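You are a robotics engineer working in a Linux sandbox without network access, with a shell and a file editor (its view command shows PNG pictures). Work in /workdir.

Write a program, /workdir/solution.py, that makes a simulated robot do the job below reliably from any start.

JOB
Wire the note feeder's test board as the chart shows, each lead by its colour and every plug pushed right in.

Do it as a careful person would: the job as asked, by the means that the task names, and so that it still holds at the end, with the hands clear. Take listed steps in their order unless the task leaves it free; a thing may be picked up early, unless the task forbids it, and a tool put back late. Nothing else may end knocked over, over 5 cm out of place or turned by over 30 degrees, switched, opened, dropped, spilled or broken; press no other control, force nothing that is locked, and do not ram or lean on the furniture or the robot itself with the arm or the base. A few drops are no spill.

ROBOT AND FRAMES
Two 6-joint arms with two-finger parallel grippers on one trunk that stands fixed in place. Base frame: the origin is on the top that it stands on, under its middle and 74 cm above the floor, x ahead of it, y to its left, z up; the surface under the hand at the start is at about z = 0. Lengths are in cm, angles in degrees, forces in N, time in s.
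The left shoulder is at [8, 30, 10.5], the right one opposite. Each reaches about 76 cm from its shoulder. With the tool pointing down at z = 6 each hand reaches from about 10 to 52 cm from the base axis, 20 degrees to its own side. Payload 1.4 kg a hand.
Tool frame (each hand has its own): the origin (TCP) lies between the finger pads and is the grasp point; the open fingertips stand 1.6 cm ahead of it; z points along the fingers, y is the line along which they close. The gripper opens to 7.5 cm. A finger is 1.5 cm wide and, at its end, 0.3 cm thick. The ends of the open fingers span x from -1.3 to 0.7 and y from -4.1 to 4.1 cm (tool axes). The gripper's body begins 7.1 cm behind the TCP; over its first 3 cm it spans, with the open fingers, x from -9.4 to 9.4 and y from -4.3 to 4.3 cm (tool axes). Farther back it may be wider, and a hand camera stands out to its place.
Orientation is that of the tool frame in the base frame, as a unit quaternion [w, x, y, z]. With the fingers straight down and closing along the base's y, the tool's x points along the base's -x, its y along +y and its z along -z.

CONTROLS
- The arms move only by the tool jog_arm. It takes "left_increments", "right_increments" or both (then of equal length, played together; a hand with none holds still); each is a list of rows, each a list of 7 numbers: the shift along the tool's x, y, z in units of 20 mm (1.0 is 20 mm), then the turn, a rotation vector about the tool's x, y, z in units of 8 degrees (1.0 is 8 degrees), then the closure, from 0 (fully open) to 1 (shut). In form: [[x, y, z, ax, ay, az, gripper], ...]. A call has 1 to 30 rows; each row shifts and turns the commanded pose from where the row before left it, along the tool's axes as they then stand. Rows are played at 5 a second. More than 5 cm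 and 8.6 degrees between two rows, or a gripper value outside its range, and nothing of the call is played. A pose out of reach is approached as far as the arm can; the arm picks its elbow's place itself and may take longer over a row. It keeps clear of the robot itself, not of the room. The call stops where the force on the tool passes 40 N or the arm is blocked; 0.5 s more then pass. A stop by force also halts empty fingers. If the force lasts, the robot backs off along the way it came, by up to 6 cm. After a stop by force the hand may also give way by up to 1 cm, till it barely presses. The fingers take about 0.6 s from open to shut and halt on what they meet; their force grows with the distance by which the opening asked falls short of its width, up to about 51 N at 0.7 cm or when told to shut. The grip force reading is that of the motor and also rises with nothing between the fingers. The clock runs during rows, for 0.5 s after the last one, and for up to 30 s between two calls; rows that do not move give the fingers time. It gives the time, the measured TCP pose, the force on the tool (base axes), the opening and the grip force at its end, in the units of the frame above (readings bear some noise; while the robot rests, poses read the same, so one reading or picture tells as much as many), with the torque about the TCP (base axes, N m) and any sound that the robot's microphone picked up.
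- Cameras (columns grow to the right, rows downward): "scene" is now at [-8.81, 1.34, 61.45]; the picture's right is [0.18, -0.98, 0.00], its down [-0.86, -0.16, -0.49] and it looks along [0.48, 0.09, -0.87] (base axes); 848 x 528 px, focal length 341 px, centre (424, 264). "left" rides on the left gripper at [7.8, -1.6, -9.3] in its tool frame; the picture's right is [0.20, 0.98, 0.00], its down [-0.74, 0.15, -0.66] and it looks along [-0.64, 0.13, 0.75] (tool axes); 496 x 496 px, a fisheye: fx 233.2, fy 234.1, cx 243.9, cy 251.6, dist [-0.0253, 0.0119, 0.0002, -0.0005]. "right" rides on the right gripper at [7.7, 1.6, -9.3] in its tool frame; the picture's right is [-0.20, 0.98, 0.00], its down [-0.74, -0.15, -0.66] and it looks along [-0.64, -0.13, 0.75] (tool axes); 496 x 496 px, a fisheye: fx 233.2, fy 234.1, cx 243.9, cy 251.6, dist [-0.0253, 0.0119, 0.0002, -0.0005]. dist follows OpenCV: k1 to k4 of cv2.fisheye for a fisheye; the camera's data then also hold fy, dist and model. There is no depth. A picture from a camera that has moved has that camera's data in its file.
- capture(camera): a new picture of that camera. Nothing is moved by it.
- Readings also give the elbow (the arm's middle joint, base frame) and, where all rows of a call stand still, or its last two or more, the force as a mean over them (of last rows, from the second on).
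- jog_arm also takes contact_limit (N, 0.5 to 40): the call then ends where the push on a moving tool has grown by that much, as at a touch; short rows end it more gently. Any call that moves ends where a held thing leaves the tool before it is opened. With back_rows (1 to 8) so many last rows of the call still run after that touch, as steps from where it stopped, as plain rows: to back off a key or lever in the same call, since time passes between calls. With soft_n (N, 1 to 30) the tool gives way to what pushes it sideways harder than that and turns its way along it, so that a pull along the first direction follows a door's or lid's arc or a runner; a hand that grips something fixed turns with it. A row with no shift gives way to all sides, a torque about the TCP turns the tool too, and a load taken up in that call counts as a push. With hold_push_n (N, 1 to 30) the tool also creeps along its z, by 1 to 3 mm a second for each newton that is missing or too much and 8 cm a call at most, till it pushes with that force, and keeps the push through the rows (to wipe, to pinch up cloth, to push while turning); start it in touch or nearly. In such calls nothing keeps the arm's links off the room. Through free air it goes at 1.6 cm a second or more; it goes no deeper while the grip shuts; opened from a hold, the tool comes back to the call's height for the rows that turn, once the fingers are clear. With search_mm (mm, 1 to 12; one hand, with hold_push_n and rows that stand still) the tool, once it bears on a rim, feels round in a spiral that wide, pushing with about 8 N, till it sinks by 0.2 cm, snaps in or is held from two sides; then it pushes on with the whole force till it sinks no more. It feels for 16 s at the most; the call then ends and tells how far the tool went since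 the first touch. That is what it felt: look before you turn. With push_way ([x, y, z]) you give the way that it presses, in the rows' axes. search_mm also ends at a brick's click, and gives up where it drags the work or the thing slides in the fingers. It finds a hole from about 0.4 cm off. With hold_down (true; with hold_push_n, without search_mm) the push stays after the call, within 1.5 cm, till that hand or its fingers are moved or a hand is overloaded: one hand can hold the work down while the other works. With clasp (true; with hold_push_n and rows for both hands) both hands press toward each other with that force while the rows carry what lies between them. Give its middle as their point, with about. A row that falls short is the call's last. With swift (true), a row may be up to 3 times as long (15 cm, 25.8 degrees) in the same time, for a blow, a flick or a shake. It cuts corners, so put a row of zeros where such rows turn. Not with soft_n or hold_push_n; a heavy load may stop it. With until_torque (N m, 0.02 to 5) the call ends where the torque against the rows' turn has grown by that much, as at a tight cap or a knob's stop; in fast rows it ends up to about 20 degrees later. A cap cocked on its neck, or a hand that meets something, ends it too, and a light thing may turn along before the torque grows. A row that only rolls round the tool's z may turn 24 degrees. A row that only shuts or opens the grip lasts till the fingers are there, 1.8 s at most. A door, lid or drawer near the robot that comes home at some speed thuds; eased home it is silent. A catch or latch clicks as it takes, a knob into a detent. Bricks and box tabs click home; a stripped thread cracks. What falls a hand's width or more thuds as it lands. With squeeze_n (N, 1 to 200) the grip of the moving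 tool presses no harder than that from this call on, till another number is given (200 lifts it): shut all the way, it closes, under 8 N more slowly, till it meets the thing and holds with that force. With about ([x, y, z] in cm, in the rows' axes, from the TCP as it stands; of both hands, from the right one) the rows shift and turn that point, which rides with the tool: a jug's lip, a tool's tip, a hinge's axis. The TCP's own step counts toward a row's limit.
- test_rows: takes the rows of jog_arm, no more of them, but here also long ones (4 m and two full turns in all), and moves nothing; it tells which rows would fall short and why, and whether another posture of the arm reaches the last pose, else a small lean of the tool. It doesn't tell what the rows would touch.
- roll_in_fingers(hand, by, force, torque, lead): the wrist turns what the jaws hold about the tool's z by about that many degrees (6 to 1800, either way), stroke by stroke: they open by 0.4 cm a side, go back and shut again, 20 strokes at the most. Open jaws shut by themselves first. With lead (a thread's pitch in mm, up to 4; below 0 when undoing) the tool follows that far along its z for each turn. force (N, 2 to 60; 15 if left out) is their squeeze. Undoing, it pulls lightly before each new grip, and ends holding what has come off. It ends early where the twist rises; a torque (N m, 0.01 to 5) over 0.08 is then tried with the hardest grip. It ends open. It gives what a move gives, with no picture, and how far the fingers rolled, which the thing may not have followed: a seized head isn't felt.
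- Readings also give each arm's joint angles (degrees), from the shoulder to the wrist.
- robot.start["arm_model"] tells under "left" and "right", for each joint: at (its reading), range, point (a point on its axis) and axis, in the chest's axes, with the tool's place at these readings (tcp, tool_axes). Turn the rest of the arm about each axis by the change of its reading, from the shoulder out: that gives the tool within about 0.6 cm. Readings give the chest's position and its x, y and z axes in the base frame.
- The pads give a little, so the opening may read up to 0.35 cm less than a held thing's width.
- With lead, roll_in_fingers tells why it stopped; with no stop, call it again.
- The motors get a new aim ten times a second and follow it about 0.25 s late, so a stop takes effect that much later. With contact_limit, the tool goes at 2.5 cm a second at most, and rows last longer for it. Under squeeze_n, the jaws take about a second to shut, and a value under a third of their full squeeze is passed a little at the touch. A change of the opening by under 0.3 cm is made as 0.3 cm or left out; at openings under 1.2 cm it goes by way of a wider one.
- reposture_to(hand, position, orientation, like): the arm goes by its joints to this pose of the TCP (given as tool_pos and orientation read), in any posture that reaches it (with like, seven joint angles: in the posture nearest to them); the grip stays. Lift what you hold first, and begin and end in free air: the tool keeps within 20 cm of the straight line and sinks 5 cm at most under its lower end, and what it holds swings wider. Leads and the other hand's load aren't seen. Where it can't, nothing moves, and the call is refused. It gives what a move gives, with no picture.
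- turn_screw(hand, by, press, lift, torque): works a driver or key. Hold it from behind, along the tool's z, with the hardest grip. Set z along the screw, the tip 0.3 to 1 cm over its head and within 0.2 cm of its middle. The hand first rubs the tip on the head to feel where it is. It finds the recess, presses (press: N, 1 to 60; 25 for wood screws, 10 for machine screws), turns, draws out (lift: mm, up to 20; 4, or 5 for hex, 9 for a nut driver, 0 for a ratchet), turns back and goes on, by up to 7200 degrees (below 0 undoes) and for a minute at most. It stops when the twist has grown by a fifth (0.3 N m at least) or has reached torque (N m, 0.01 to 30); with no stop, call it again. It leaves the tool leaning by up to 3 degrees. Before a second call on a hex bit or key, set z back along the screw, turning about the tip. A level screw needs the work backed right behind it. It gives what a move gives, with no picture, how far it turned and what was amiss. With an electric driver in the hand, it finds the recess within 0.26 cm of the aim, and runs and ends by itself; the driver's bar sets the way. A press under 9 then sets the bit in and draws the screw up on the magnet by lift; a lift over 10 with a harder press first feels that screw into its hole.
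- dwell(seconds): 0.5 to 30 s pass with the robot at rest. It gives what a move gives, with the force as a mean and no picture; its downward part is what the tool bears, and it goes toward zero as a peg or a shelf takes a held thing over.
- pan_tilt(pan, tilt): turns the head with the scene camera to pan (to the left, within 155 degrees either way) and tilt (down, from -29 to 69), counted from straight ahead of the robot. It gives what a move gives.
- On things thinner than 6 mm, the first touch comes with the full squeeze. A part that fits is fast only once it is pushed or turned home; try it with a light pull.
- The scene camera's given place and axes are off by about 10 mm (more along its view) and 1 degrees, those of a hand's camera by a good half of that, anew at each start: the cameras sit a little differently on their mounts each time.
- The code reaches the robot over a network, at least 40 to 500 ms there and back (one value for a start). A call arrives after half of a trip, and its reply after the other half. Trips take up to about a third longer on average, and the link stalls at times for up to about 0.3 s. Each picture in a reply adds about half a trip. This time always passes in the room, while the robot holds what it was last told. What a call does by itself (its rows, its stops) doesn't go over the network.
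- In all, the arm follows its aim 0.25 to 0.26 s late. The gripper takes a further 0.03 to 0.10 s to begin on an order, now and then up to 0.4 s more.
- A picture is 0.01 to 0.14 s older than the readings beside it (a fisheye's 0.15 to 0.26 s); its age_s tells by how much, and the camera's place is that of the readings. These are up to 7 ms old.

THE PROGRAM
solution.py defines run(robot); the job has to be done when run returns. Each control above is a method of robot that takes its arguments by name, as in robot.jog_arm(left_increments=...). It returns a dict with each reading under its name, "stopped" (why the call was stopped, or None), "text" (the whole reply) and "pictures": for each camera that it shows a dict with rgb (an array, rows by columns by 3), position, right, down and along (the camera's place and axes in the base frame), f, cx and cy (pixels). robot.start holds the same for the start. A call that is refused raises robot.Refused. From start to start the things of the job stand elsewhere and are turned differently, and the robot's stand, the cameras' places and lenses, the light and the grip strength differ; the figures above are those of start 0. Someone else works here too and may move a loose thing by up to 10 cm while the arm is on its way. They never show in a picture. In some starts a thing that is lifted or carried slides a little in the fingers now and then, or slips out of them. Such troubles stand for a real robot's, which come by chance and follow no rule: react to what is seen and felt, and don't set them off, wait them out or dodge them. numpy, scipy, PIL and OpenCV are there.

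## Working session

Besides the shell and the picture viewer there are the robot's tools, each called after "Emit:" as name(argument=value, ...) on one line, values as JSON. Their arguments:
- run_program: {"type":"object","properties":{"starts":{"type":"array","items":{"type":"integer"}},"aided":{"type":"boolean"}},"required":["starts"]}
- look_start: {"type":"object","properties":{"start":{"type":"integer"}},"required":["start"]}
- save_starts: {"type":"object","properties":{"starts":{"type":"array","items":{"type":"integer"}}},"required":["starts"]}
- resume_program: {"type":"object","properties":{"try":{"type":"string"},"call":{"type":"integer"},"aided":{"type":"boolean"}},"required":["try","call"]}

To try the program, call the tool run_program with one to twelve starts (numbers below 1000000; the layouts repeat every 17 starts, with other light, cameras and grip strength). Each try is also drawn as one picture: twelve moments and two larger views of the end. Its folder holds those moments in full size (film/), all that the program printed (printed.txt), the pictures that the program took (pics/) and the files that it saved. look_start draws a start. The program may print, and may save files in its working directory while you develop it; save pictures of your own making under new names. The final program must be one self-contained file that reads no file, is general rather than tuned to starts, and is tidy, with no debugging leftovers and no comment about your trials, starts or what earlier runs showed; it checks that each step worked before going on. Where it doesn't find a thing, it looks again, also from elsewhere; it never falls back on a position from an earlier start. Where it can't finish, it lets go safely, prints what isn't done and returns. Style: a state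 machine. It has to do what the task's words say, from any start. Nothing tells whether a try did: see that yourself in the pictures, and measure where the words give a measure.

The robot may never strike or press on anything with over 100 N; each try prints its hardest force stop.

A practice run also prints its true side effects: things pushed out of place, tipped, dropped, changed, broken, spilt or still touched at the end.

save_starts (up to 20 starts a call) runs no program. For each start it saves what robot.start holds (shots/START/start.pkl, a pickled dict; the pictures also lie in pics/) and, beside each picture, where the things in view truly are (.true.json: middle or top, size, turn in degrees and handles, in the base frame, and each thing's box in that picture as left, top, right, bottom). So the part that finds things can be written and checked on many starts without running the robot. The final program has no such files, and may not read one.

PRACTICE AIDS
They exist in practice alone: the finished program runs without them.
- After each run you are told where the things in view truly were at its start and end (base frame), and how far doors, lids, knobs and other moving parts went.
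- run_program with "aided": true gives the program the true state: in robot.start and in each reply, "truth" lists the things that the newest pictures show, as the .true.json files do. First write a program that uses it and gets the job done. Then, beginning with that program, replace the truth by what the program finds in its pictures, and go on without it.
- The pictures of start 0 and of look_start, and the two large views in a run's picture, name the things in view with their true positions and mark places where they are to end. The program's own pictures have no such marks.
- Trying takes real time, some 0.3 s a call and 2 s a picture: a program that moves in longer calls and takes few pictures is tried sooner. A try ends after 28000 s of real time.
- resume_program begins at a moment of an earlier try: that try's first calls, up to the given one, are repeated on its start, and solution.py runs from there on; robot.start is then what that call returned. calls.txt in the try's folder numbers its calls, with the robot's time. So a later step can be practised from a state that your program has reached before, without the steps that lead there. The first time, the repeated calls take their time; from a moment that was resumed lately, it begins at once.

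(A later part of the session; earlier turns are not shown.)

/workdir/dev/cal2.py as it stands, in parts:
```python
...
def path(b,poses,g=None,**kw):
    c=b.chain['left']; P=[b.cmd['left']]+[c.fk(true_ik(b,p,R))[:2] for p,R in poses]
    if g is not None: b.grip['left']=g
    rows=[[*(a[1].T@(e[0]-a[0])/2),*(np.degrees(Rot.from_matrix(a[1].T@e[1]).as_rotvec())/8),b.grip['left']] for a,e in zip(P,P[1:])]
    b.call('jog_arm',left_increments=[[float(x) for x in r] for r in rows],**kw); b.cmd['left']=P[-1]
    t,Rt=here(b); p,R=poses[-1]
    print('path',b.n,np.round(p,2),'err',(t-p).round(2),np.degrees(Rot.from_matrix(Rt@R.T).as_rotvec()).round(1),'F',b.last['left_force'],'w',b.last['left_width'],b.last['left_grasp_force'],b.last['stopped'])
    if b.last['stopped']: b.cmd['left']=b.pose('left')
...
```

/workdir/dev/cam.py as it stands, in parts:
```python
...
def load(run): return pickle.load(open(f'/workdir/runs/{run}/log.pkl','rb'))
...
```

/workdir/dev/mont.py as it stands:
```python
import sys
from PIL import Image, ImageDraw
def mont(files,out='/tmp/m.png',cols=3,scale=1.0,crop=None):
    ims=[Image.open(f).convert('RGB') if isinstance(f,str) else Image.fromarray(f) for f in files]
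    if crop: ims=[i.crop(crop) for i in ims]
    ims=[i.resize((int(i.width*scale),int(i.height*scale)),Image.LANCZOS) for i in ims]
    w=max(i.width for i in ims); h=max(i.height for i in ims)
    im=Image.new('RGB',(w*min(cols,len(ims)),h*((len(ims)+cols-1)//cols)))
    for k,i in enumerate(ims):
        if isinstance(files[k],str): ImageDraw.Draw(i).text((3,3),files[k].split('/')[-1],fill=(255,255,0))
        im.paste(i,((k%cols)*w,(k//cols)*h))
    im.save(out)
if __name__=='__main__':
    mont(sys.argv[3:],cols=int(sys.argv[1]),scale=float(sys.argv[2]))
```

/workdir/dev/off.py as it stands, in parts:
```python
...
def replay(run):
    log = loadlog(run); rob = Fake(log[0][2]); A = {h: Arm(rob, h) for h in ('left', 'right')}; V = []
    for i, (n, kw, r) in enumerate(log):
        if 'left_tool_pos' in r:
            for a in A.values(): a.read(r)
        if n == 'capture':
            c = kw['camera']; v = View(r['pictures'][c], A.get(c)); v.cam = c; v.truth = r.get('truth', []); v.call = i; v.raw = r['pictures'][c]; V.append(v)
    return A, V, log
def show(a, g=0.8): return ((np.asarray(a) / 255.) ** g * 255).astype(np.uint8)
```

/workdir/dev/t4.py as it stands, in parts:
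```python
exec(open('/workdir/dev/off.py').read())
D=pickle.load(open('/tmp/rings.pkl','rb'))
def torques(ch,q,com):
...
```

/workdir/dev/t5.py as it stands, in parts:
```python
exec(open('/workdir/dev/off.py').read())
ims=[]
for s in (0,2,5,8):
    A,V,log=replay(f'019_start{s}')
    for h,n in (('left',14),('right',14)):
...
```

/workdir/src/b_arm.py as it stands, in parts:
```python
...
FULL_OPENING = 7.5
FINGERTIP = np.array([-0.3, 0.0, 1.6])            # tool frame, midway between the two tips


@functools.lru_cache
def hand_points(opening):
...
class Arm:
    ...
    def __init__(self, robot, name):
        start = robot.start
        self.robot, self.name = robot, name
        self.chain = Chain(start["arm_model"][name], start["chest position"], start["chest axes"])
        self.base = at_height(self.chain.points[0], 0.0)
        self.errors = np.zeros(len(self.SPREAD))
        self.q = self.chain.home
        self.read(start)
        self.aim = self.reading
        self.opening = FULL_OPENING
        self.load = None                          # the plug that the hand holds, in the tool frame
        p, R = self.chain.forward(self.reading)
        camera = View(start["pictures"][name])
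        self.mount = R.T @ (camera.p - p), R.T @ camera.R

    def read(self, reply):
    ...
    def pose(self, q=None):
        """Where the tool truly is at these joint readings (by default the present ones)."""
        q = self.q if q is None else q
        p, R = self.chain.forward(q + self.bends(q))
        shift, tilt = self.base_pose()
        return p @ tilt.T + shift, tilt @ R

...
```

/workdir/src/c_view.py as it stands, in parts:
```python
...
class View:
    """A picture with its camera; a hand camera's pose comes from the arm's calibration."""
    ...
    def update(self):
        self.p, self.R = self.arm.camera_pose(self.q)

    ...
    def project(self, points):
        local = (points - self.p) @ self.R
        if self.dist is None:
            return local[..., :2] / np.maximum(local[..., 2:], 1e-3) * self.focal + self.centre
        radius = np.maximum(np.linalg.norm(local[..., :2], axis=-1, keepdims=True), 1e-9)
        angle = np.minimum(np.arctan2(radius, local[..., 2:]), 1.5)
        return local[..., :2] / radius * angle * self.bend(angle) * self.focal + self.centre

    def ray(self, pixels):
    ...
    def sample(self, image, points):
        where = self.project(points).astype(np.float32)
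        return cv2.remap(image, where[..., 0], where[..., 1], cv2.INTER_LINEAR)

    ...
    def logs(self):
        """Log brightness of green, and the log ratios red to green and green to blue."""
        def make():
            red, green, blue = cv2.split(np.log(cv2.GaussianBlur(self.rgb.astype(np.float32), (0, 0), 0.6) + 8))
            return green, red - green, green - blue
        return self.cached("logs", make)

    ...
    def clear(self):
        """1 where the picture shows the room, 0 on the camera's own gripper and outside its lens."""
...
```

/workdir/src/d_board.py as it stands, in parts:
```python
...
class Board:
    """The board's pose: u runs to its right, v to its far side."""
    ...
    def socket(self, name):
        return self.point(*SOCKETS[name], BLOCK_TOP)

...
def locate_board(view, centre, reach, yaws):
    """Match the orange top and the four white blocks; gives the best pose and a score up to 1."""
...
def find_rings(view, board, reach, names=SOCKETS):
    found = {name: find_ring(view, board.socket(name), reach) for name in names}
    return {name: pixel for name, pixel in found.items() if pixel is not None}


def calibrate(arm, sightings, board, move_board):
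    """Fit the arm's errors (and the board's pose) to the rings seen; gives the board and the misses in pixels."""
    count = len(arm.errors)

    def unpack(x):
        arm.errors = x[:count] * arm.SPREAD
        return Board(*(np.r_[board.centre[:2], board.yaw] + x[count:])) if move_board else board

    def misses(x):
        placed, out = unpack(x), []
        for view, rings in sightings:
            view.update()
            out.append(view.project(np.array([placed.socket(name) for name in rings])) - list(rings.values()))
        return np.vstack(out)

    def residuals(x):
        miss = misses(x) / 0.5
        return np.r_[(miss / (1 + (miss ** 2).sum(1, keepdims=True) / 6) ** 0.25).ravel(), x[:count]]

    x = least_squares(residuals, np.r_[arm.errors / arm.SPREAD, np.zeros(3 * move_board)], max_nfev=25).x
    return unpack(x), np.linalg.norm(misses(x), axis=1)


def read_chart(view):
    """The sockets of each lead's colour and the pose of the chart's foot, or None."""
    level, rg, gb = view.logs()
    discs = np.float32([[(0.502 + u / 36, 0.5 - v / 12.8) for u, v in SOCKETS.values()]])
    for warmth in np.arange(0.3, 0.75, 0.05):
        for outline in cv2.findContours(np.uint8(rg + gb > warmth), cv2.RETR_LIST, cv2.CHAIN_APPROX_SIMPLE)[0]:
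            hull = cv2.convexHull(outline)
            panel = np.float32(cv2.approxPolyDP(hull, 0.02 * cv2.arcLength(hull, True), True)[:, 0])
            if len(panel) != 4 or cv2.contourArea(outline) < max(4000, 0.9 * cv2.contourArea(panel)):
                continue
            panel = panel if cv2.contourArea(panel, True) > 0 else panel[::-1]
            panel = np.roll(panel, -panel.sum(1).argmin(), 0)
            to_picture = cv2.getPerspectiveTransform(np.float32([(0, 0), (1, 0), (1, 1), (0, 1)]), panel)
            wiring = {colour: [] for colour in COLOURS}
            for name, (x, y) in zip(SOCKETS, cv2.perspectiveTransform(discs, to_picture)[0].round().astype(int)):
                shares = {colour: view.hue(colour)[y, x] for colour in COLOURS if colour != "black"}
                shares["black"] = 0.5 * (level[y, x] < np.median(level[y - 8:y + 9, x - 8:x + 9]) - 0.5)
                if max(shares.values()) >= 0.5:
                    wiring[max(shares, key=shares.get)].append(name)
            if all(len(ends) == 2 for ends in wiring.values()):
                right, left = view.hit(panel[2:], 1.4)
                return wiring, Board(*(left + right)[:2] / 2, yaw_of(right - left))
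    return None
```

View /tmp/m.png

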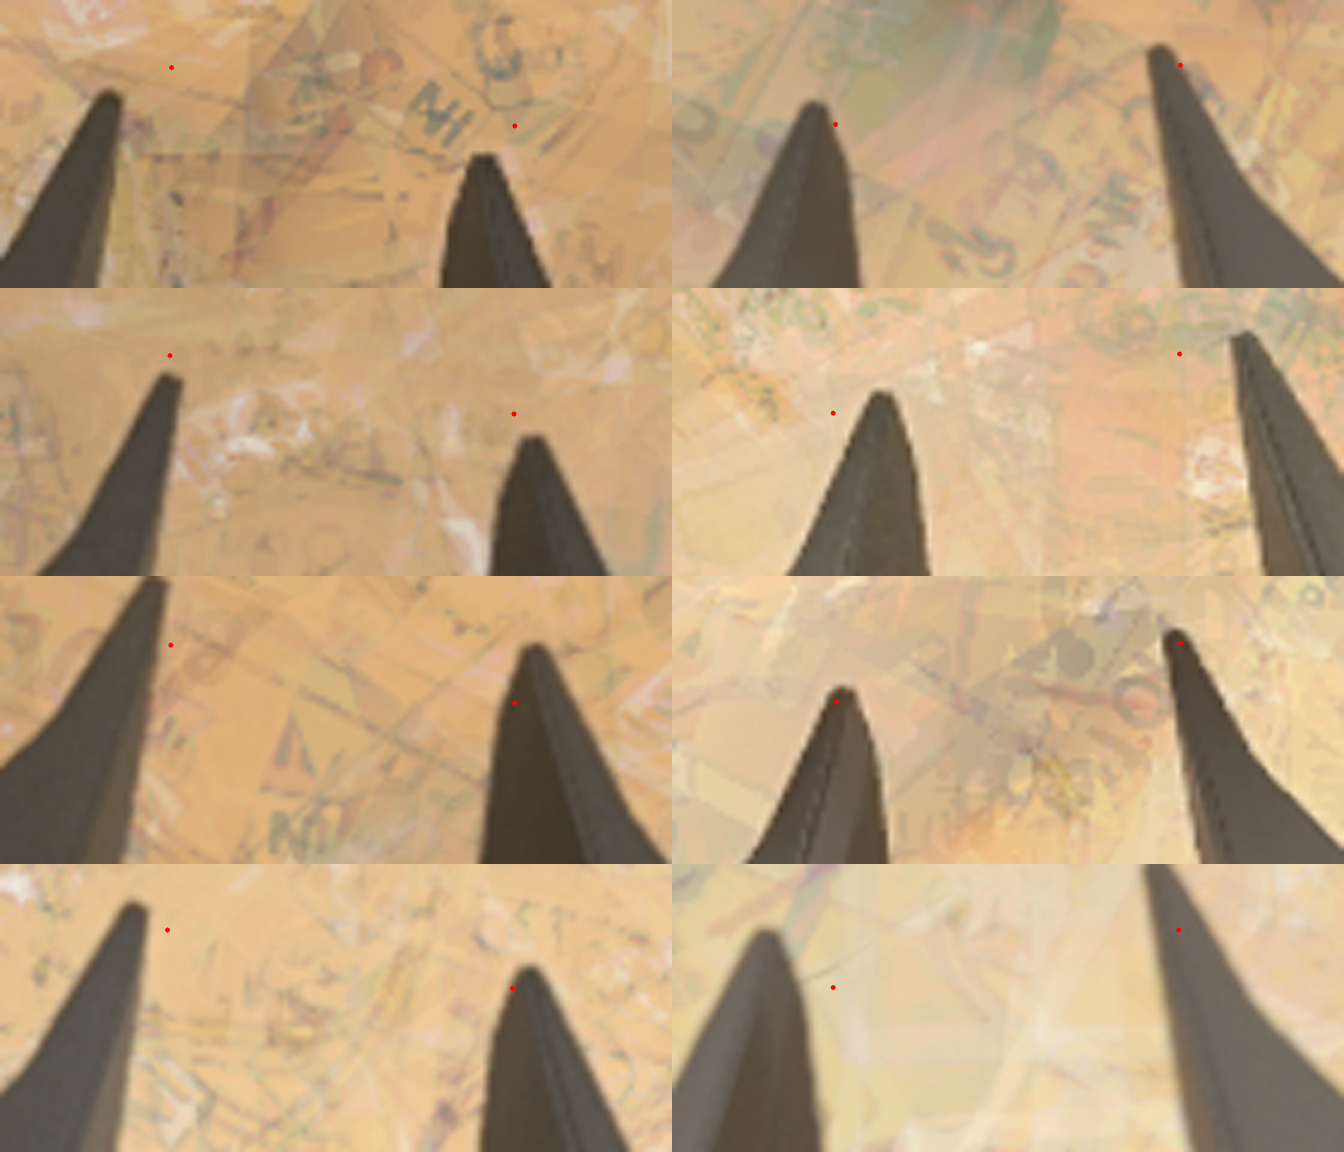

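```bash
cd /workdir; python3 - <<'E'
s=open('src/d_board.py').read()
old=s[s.index('def calibrate('):s.index('def read_chart')]
new='''def fingertip_points(view):
    p, R = view.arm.pose(view.q)
    return p + np.array([FINGER_APEX + (0, side * (view.width / 2 + APEX_INSET), 0) for side in (-1, 1)]) @ R.T


def find_fingertips(views):
    """Pixels of the two fingertips, which stay dark and in place while the room behind them changes."""
    bright = np.percentile([view.rgb[..., 1] for view in views], 80, axis=0).astype(np.float32)
    left, top = views[0].project(fingertip_points(views[0])).mean(0).round().astype(int) - (95, 40)
    window = cv2.resize(bright[top:top + 75, left:left + 190], None, fx=4, fy=4, interpolation=cv2.INTER_CUBIC)
    labels, _ = ndimage.label(window < (np.percentile(window[-40:], 10) + np.percentile(window, 60)) / 2)
    found, sizes = np.unique(labels[-1][labels[-1] > 0], return_counts=True)
    if len(found) < 2:
        return None
    tips = []
    for label in found[np.argsort(sizes)[-2:]]:
        rows, columns = np.nonzero(labels == label)
        tips.append((columns[rows <= rows.min() + 5].mean(), rows.min()))
    return (np.array(sorted(tips)) - 1.5) / 4 + (left, top)


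def calibrate(arm, sightings, fingertips, board, move_board):
    """Fit the arm's errors (and the board's pose) to the rings seen; gives the board and the misses in pixels."""
    count, first = len(arm.errors), sightings[0][0]

    def unpack(x):
        arm.errors = x[:count] * arm.SPREAD
        return Board(*(np.r_[board.centre[:2], board.yaw] + x[count:])) if move_board else board

    def misses(x):
        placed, out = unpack(x), []
        for view, rings in sightings:
            view.update()
            out.append(view.project(np.array([placed.socket(name) for name in rings])) - list(rings.values()))
        return np.vstack(out)

    def residuals(x):
        miss = misses(x) / 0.7
        tips = (first.project(fingertip_points(first)) - fingertips) / 0.2
        return np.r_[(miss / (1 + (miss ** 2).sum(1, keepdims=True) / 6) ** 0.3).ravel(), tips.ravel(), x[:count]]

    x = least_squares(residuals, np.r_[arm.errors / arm.SPREAD, np.zeros(3 * move_board)], max_nfev=25).x
    return unpack(x), np.linalg.norm(misses(x), axis=1)


'''
s=s.replace(old,new)
open('src/d_board.py','w').write(s)
s=open('src/b_arm.py').read()
s=s.replace("FINGERTIP = np.array([-0.3, 0.0, 1.6])            # tool frame, midway between the two tips\n","FINGERTIP = np.array([-0.3, 0.0, 1.6])            # tool frame, midway between the two tips\nFINGER_APEX = np.array([0.05, 0.0, 1.6])          # the corner of a tip that its camera sees foremost ...\nAPEX_INSET = 0.12                                 # ... lies this far behind the pad\n")
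open('src/b_arm.py','w').write(s)
E
cd dev; cat > t6.py <<'E'
exec(open('/workdir/dev/off.py').read())
D=pickle.load(open('/tmp/rings.pkl','rb'))
for s in (0,2,5,8):
    A,V,log=replay(f'019_start{s}'); byc={v.call:v for v in V}; B=None
    for h in ('left','right'):
        arm=A[h]; S,b,e0=D[s,h]; S=[(byc[c],r) for q,c,r in S]; W=[v for v,r in S]; B=B or Board(*b)
        tips=find_fingertips(W)
        v0=View(log[0][2]['pictures'][h]); v0.arm=arm; v0.q=W[0].q; v0.width=log[0][2][h+'_width']; v0.update(); t0=find_fingertips([v0])
        def mid_sep(t):
            r=v0.ray(t); return np.arccos(r[0]@r[1])
        a1,a2=mid_sep(tips),mid_sep(t0); k=np.tan(a2/2)/np.tan(a1/2); inset=(v0.width-k*W[0].width)/(k-1)/2
        # rings only
        keep=FINGER_APEX.copy()
        import types
        fp=fingertip_points; first=S[0][0]
        globals()['fingertip_points']=lambda v:v.p+v.ray(tips)
        B1,m1=calibrate(arm,S,tips,B,h=='left'); e1=arm.errors.copy()
        globals()['fingertip_points']=fp
        p,R=arm.pose(first.q); r=first.ray(tips)@R; o=(first.p-p)@R; P=o+r*((1.6-o[2])/r[:,2])[:,None]
        B,m=calibrate(arm,S,tips,B,h=='left')
        print(s,h,'inset',round(inset,3),'apex by rings',P.mean(0),round((P[1,1]-P[0,1]-first.width)/2,2),'rms',np.sqrt((m1**2).mean()).round(2),np.sqrt((m**2).mean()).round(2),'tipmiss',np.abs(first.project(fp(first))-tips).max().round(2))
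        print('    ',e1[:6],arm.errors[:6],arm.errors[12:])
E
python3 t6.py
```

```text
0 left inset 12.285 apex by rings [ 0.44 -0.01  1.6 ] 0.21 rms 0.69 1.48 tipmiss 1.67
     [ 0.32  0.44  0.75 -0.48 -0.2  -0.19] [-0.26  0.42  0.56 -0.31  1.03 -0.67] [-0.    0.    0.05 -0.39 -1.01 -0.   -0.01 -0.13  0.01 -0.69 -0.29]
0 right inset 0.118 apex by rings [0.65 0.09 1.6 ] 0.14 rms 0.64 1.45 tipmiss 1.02
     [ 0.32  0.33 -0.29 -0.38  0.11  0.79] [-0.34  0.12 -0.61 -0.19  1.34 -0.59] [ 1.88 -0.18 -0.62  0.76 -0.98 -0.02  0.1  -0.01 -0.18 -0.39 -0.33]
2 left inset 0.166 apex by rings [0.43 0.09 1.6 ] 0.2 rms 0.48 1.22 tipmiss 1.79
     [ 0.31 -0.02  0.44 -0.3   0.02  0.44] [-0.26 -0.22  0.24 -0.24  1.18 -0.49] [-0.   -0.   -0.23 -0.04 -0.84 -0.    0.23  0.13 -0.02 -0.17 -0.22]
2 right inset -0.717 apex by rings [0.49 0.01 1.6 ] 0.18 rms 0.7 1.29 tipmiss 1.4
     [ 0.2  -0.59  0.08  0.66 -0.11  0.14] [-0.32 -0.58 -0.09  0.62  0.67  0.29] [-0.42  0.59 -0.68  0.3  -0.46 -0.    0.34 -0.15 -0.55  0.1  -0.39]
5 left inset -4.204 apex by rings [0.43 0.01 1.6 ] 0.21 rms 0.44 1.44 tipmiss 1.47
     [-0.76  0.24  0.29  0.04  0.08  0.2 ] [-1.44  0.23  0.17  0.14  1.57 -0.09] [-0.    0.   -0.09  0.01 -0.62  0.    0.06  0.11 -0.06 -0.35 -0.3 ]
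5 right inset -0.689 apex by rings [0.53 0.01 1.6 ] 0.15 rms 0.43 0.93 tipmiss 1.09
     [ 0.65  0.2  -0.78  0.22  0.25  0.66] [ 0.14  0.21 -1.03  0.29  1.02  0.55] [-0.05 -0.02 -0.46  0.56 -0.49 -0.02  0.2   0.14 -0.49 -0.29 -0.27]
8 left inset 0.543 apex by rings [ 0.58 -0.03  1.6 ] 0.18 rms 0.51 1.51 tipmiss 1.62
     [-0.49  0.36  1.   -0.19 -0.08  1.13] [-1.18  0.38  0.74  0.03  1.33  0.75] [ 0.   -0.    0.02 -0.   -1.07  0.    0.64  0.17  0.17  0.06 -0.56]
8 right inset -0.206 apex by rings [0.67 0.04 1.6 ] 0.17 rms 0.85 1.9 tipmiss 1.66
     [-0.89  0.32  0.75 -0.12 -0.23  0.97] [-1.61  0.27  0.5  -0.07  0.94  0.67] [ 0.78  0.93 -0.85  0.6  -0.4   0.05  1.03 -0.2  -0.64  0.18 -0.19]
```

```bash
cd /workdir; sed -i 's/FINGER_APEX = np.array(\[0.05, 0.0, 1.6\]) /FINGER_APEX = np.array([0.57, 0.0, 1.55])/; s/APEX_INSET = 0.12 /APEX_INSET = 0.17 /' src/b_arm.py; cd dev; cat > t7.py <<'E'
exec(open('/workdir/dev/off.py').read())
ims=[]
for s in (0,2,5,8):
    A,V,log=replay(f'019_start{s}')
    W=[v for v in V if v.cam=='right'][14:]
    for v in W[:3]: ims.append(np.rot90(show(v.rgb,.7)[20:330,90:400],2))
    v=[v for v in V if v.cam=='left'][16+(0 if s!=8 else 4)]; ims.append(np.rot90(show(v.rgb,.7)[20:330,90:400],2))
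mont(ims,cols=4,scale=1.2)
E
python3 t7.py
```

```text
(no output)
```

View /tmp/m.png

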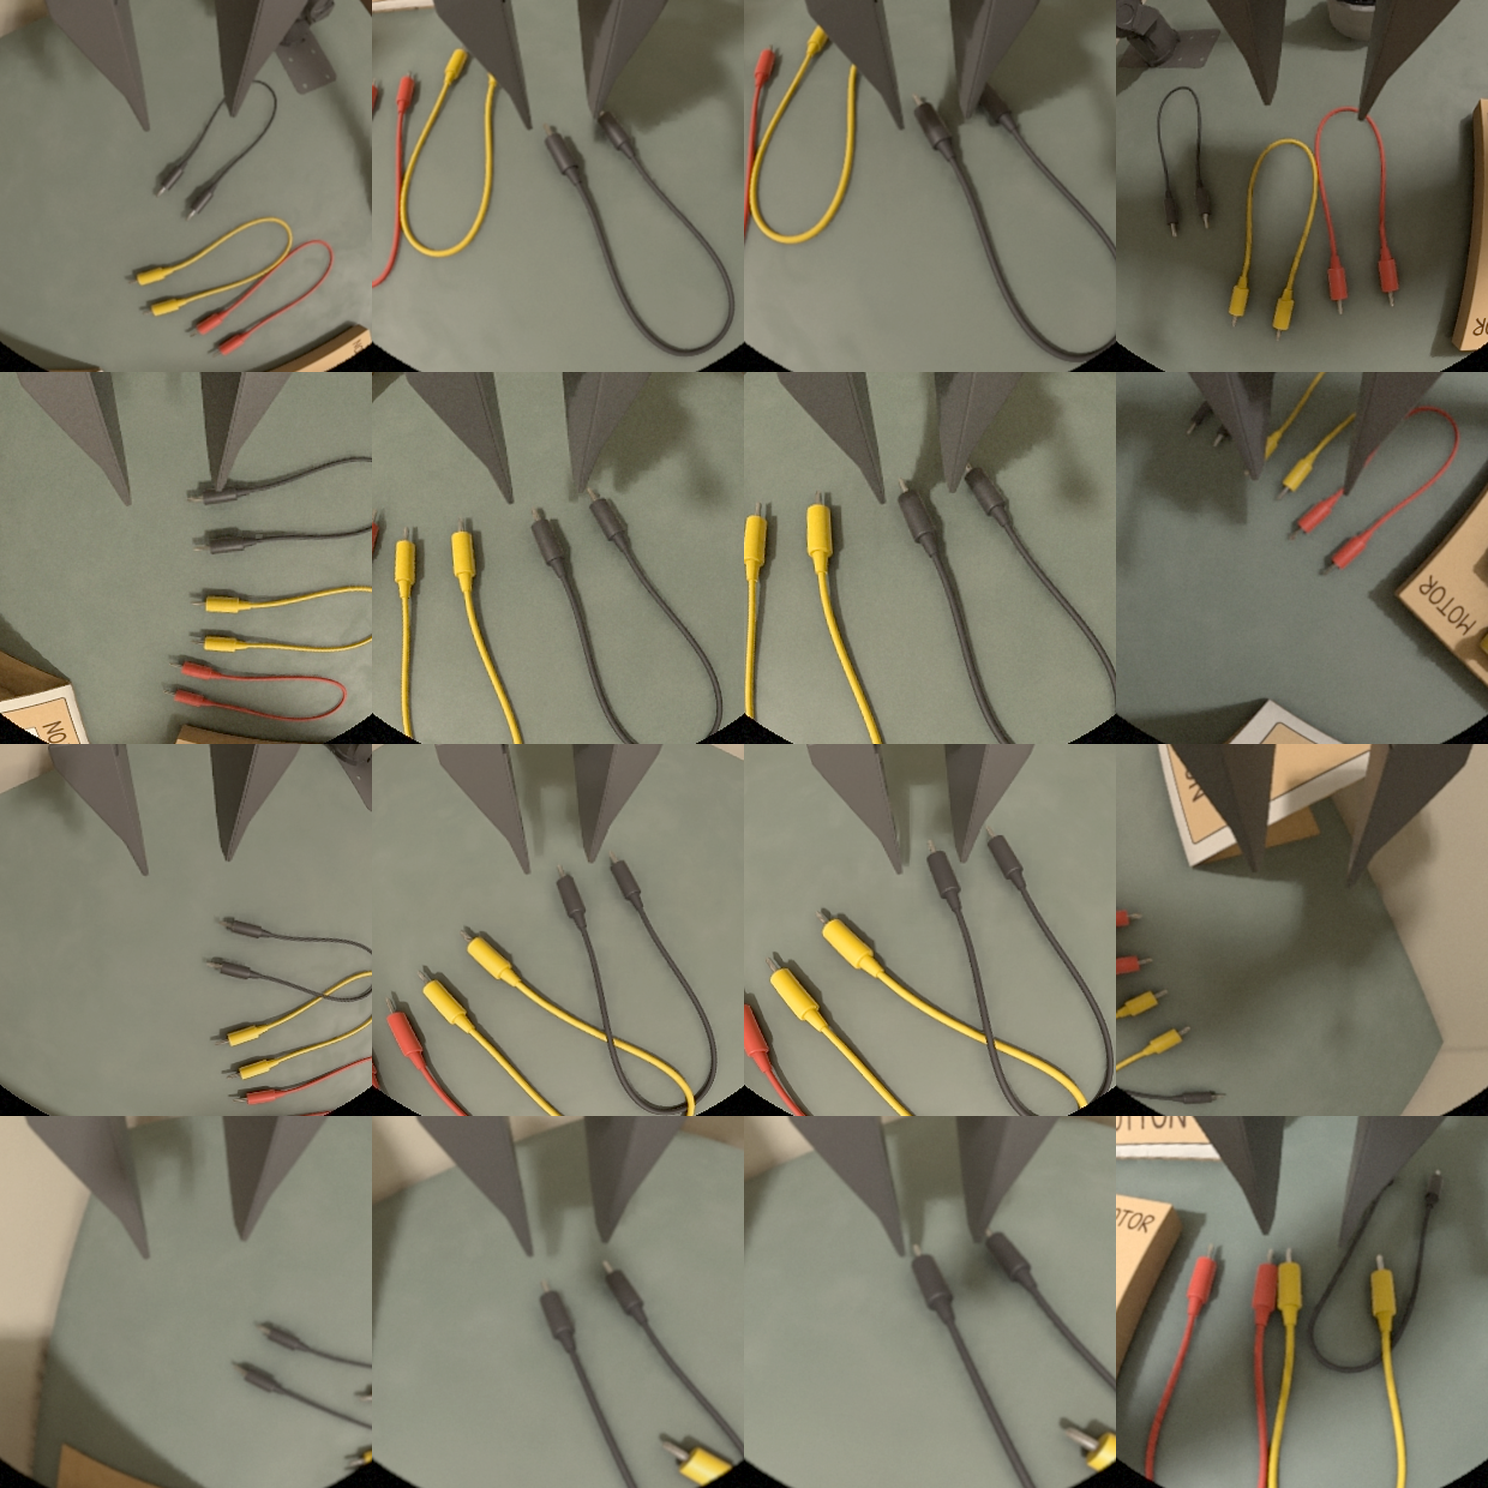

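```bash
cd /workdir/dev; cat > t8.py <<'E'
exec(open('/workdir/dev/off.py').read())
ims=[]
for s in (0,2,5,8):
    A,V,log=replay(f'019_start{s}')
    W=[v for v in V if v.cam=='right'][14:]
    for v in (W[0],W[2],[v for v in V if v.cam=='left'][16+(0 if s!=8 else 4)]):
        g,rg,gb=v.logs(); h=cv2.GaussianBlur(rg-gb,(0,0),0.8); c=v.clear()>0; h0=np.median(h[c]); w0=np.median((rg+gb)[c])
        print(s,v.cam,round(h0,2),round(w0,2),round(np.exp(np.median(g[c]))),'finger h',np.median(h[330:400,150:350][(g<np.median(g[c])-.3)[330:400,150:350]]).round(2))
        ims.append(np.rot90(np.uint8(np.clip((h-h0+.1)/.35,0,1)*255)[20:280,110:380],2))
mont(ims,cols=6,scale=1.1)
E
python3 t8.py 2>&1 | grep -v Warn
```

```text
0 right -0.18 0.19 101 finger h -0.03
0 right -0.18 0.19 104 finger h -0.06
0 left -0.18 0.3 79 finger h -0.1
2 right -0.22 0.21 115 finger h -0.09
2 right -0.22 0.21 116 finger h -0.09
2 left -0.18 0.14 90 finger h -0.06
5 right -0.18 0.19 112 finger h -0.02
5 right -0.18 0.19 124 finger h -0.03
5 left -0.19 0.36 95 finger h -0.1
8 right -0.18 0.15 122 finger h -0.04
8 right -0.18 0.14 126 finger h -0.04
8 left -0.18 0.19 117 finger h -0.09
```

View /tmp/m.png

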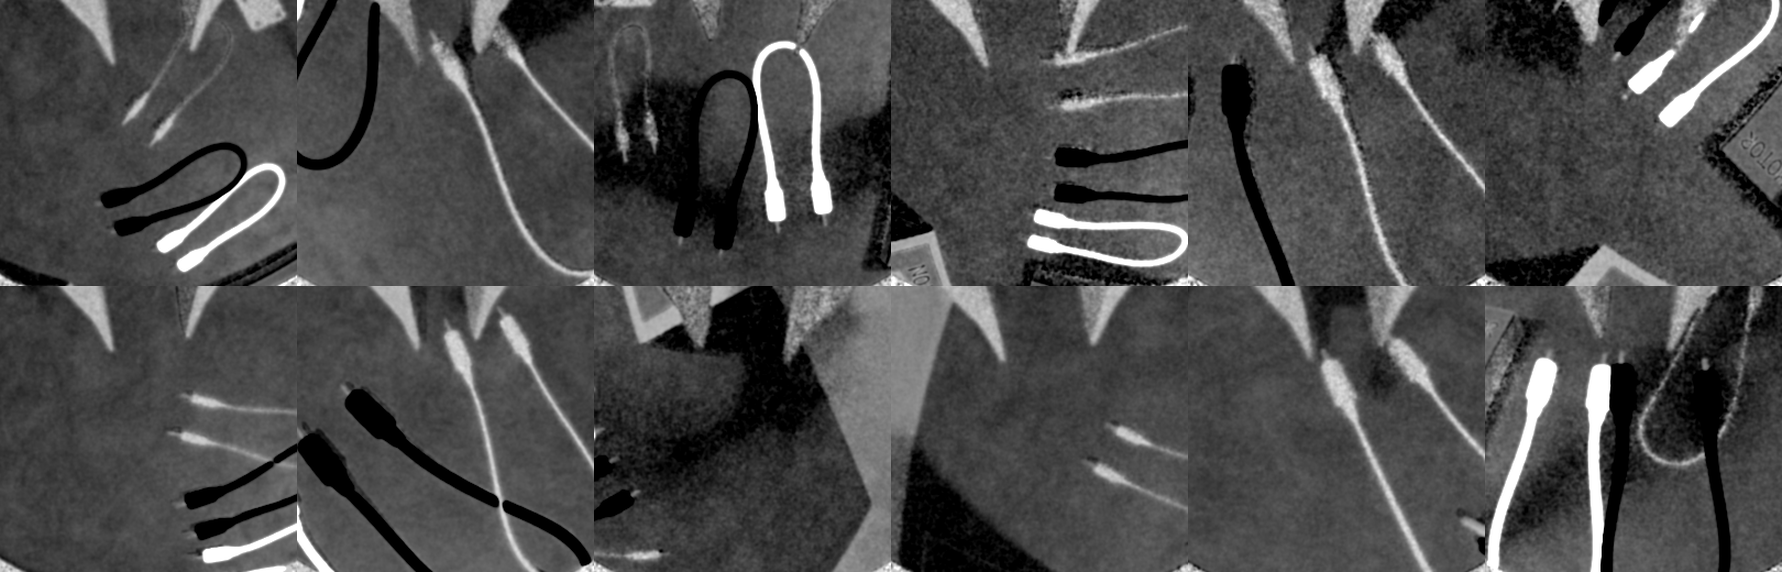

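```bash
cd /workdir/dev; cat > cal.py <<'E'
def calibrated(run, nl=16, nr=14):
    import hashlib
    A,V,log=replay(run); f='/tmp/cal_'+run+'.pkl'
    if os.path.exists(f): E,b=pickle.load(open(f,'rb')); B=Board(*b)
    else:
        B,sc=locate_board(V[0],np.array([32,15,0.]),45,range(-180,0,4)); E={}
        for h,n in (('left',nl),('right',nr)):
            arm=A[h]; W=[v for v in V if v.cam==h][:n]; tips=find_fingertips(W)
            S=[(v,find_rings(v,locate_board(v,B.centre,6,B.yaw+np.arange(-8,9,2))[0],1.5)) for v in W]
            for it in range(3):
                B,m=calibrate(arm,[x for x in S if len(x[1])>=(4 if it==0 else 1)],tips,B,h=='left')
                for v in W: v.cache.pop('clear',None); v.update()
                S=[(v,find_rings(v,B,0.5)) for v in W]
            E[h]=arm.errors.copy(); print(run,h,np.sqrt((m**2).mean()).round(2),arm.errors[:6])
        pickle.dump((E,(B.centre[0],B.centre[1],B.yaw)),open(f,'wb'))
    for h in A: A[h].errors=E[h]
    for v in V:
        if v.arm: v.update(); v.cache.pop('clear',None)
    return A,V,log,B
E
cat > t9.py <<'E'
exec(open('/workdir/dev/off.py').read()); exec(open('/workdir/dev/cal.py').read())
ims=[]
for s in (0,2,5,8):
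    A,V,log,B=calibrated(f'019_start{s}')
    if s in (2,5):
        h='right'; arm=A[h]; v=View(log[0][2]['pictures'][h],arm); w=log[0][2][h+'_width']; p,R=arm.pose(v.q)
        x,z=np.meshgrid(np.arange(-10,2,.02),np.arange(-7,3,.02)); P=np.stack([x,0*x-w/2,z],-1)
        im=show(v.sample(v.rgb,p+P@R.T),.55); im[::5,::50]=255; im[::50,::5]=255; im[:,500]=(255,0,0); im[350]=(255,0,0); ims.append(im)
mont(ims,cols=2,scale=1.3)
E
python3 t9.py
```

```text
019_start0 left 0.72 [ 0.34  0.45  0.84 -0.28 -0.22 -0.51]
019_start0 right 0.66 [ 0.36  0.09 -0.43 -0.31  0.09 -0.55]
019_start2 left 0.49 [ 0.32 -0.17  0.54 -0.34 -0.04 -0.17]
019_start2 right 0.71 [ 0.24 -0.6   0.1   0.63 -0.16  0.15]
019_start5 left 0.47 [-0.72  0.25  0.41  0.11 -0.01  0.07]
019_start5 right 0.44 [ 0.72  0.18 -0.82  0.26  0.15  0.44]
019_start8 left 0.53 [-0.53  0.42  0.96 -0.08  0.02  1.16]
019_start8 right 0.89 [-0.96  0.25  0.65 -0.09 -0.11  0.55]
```

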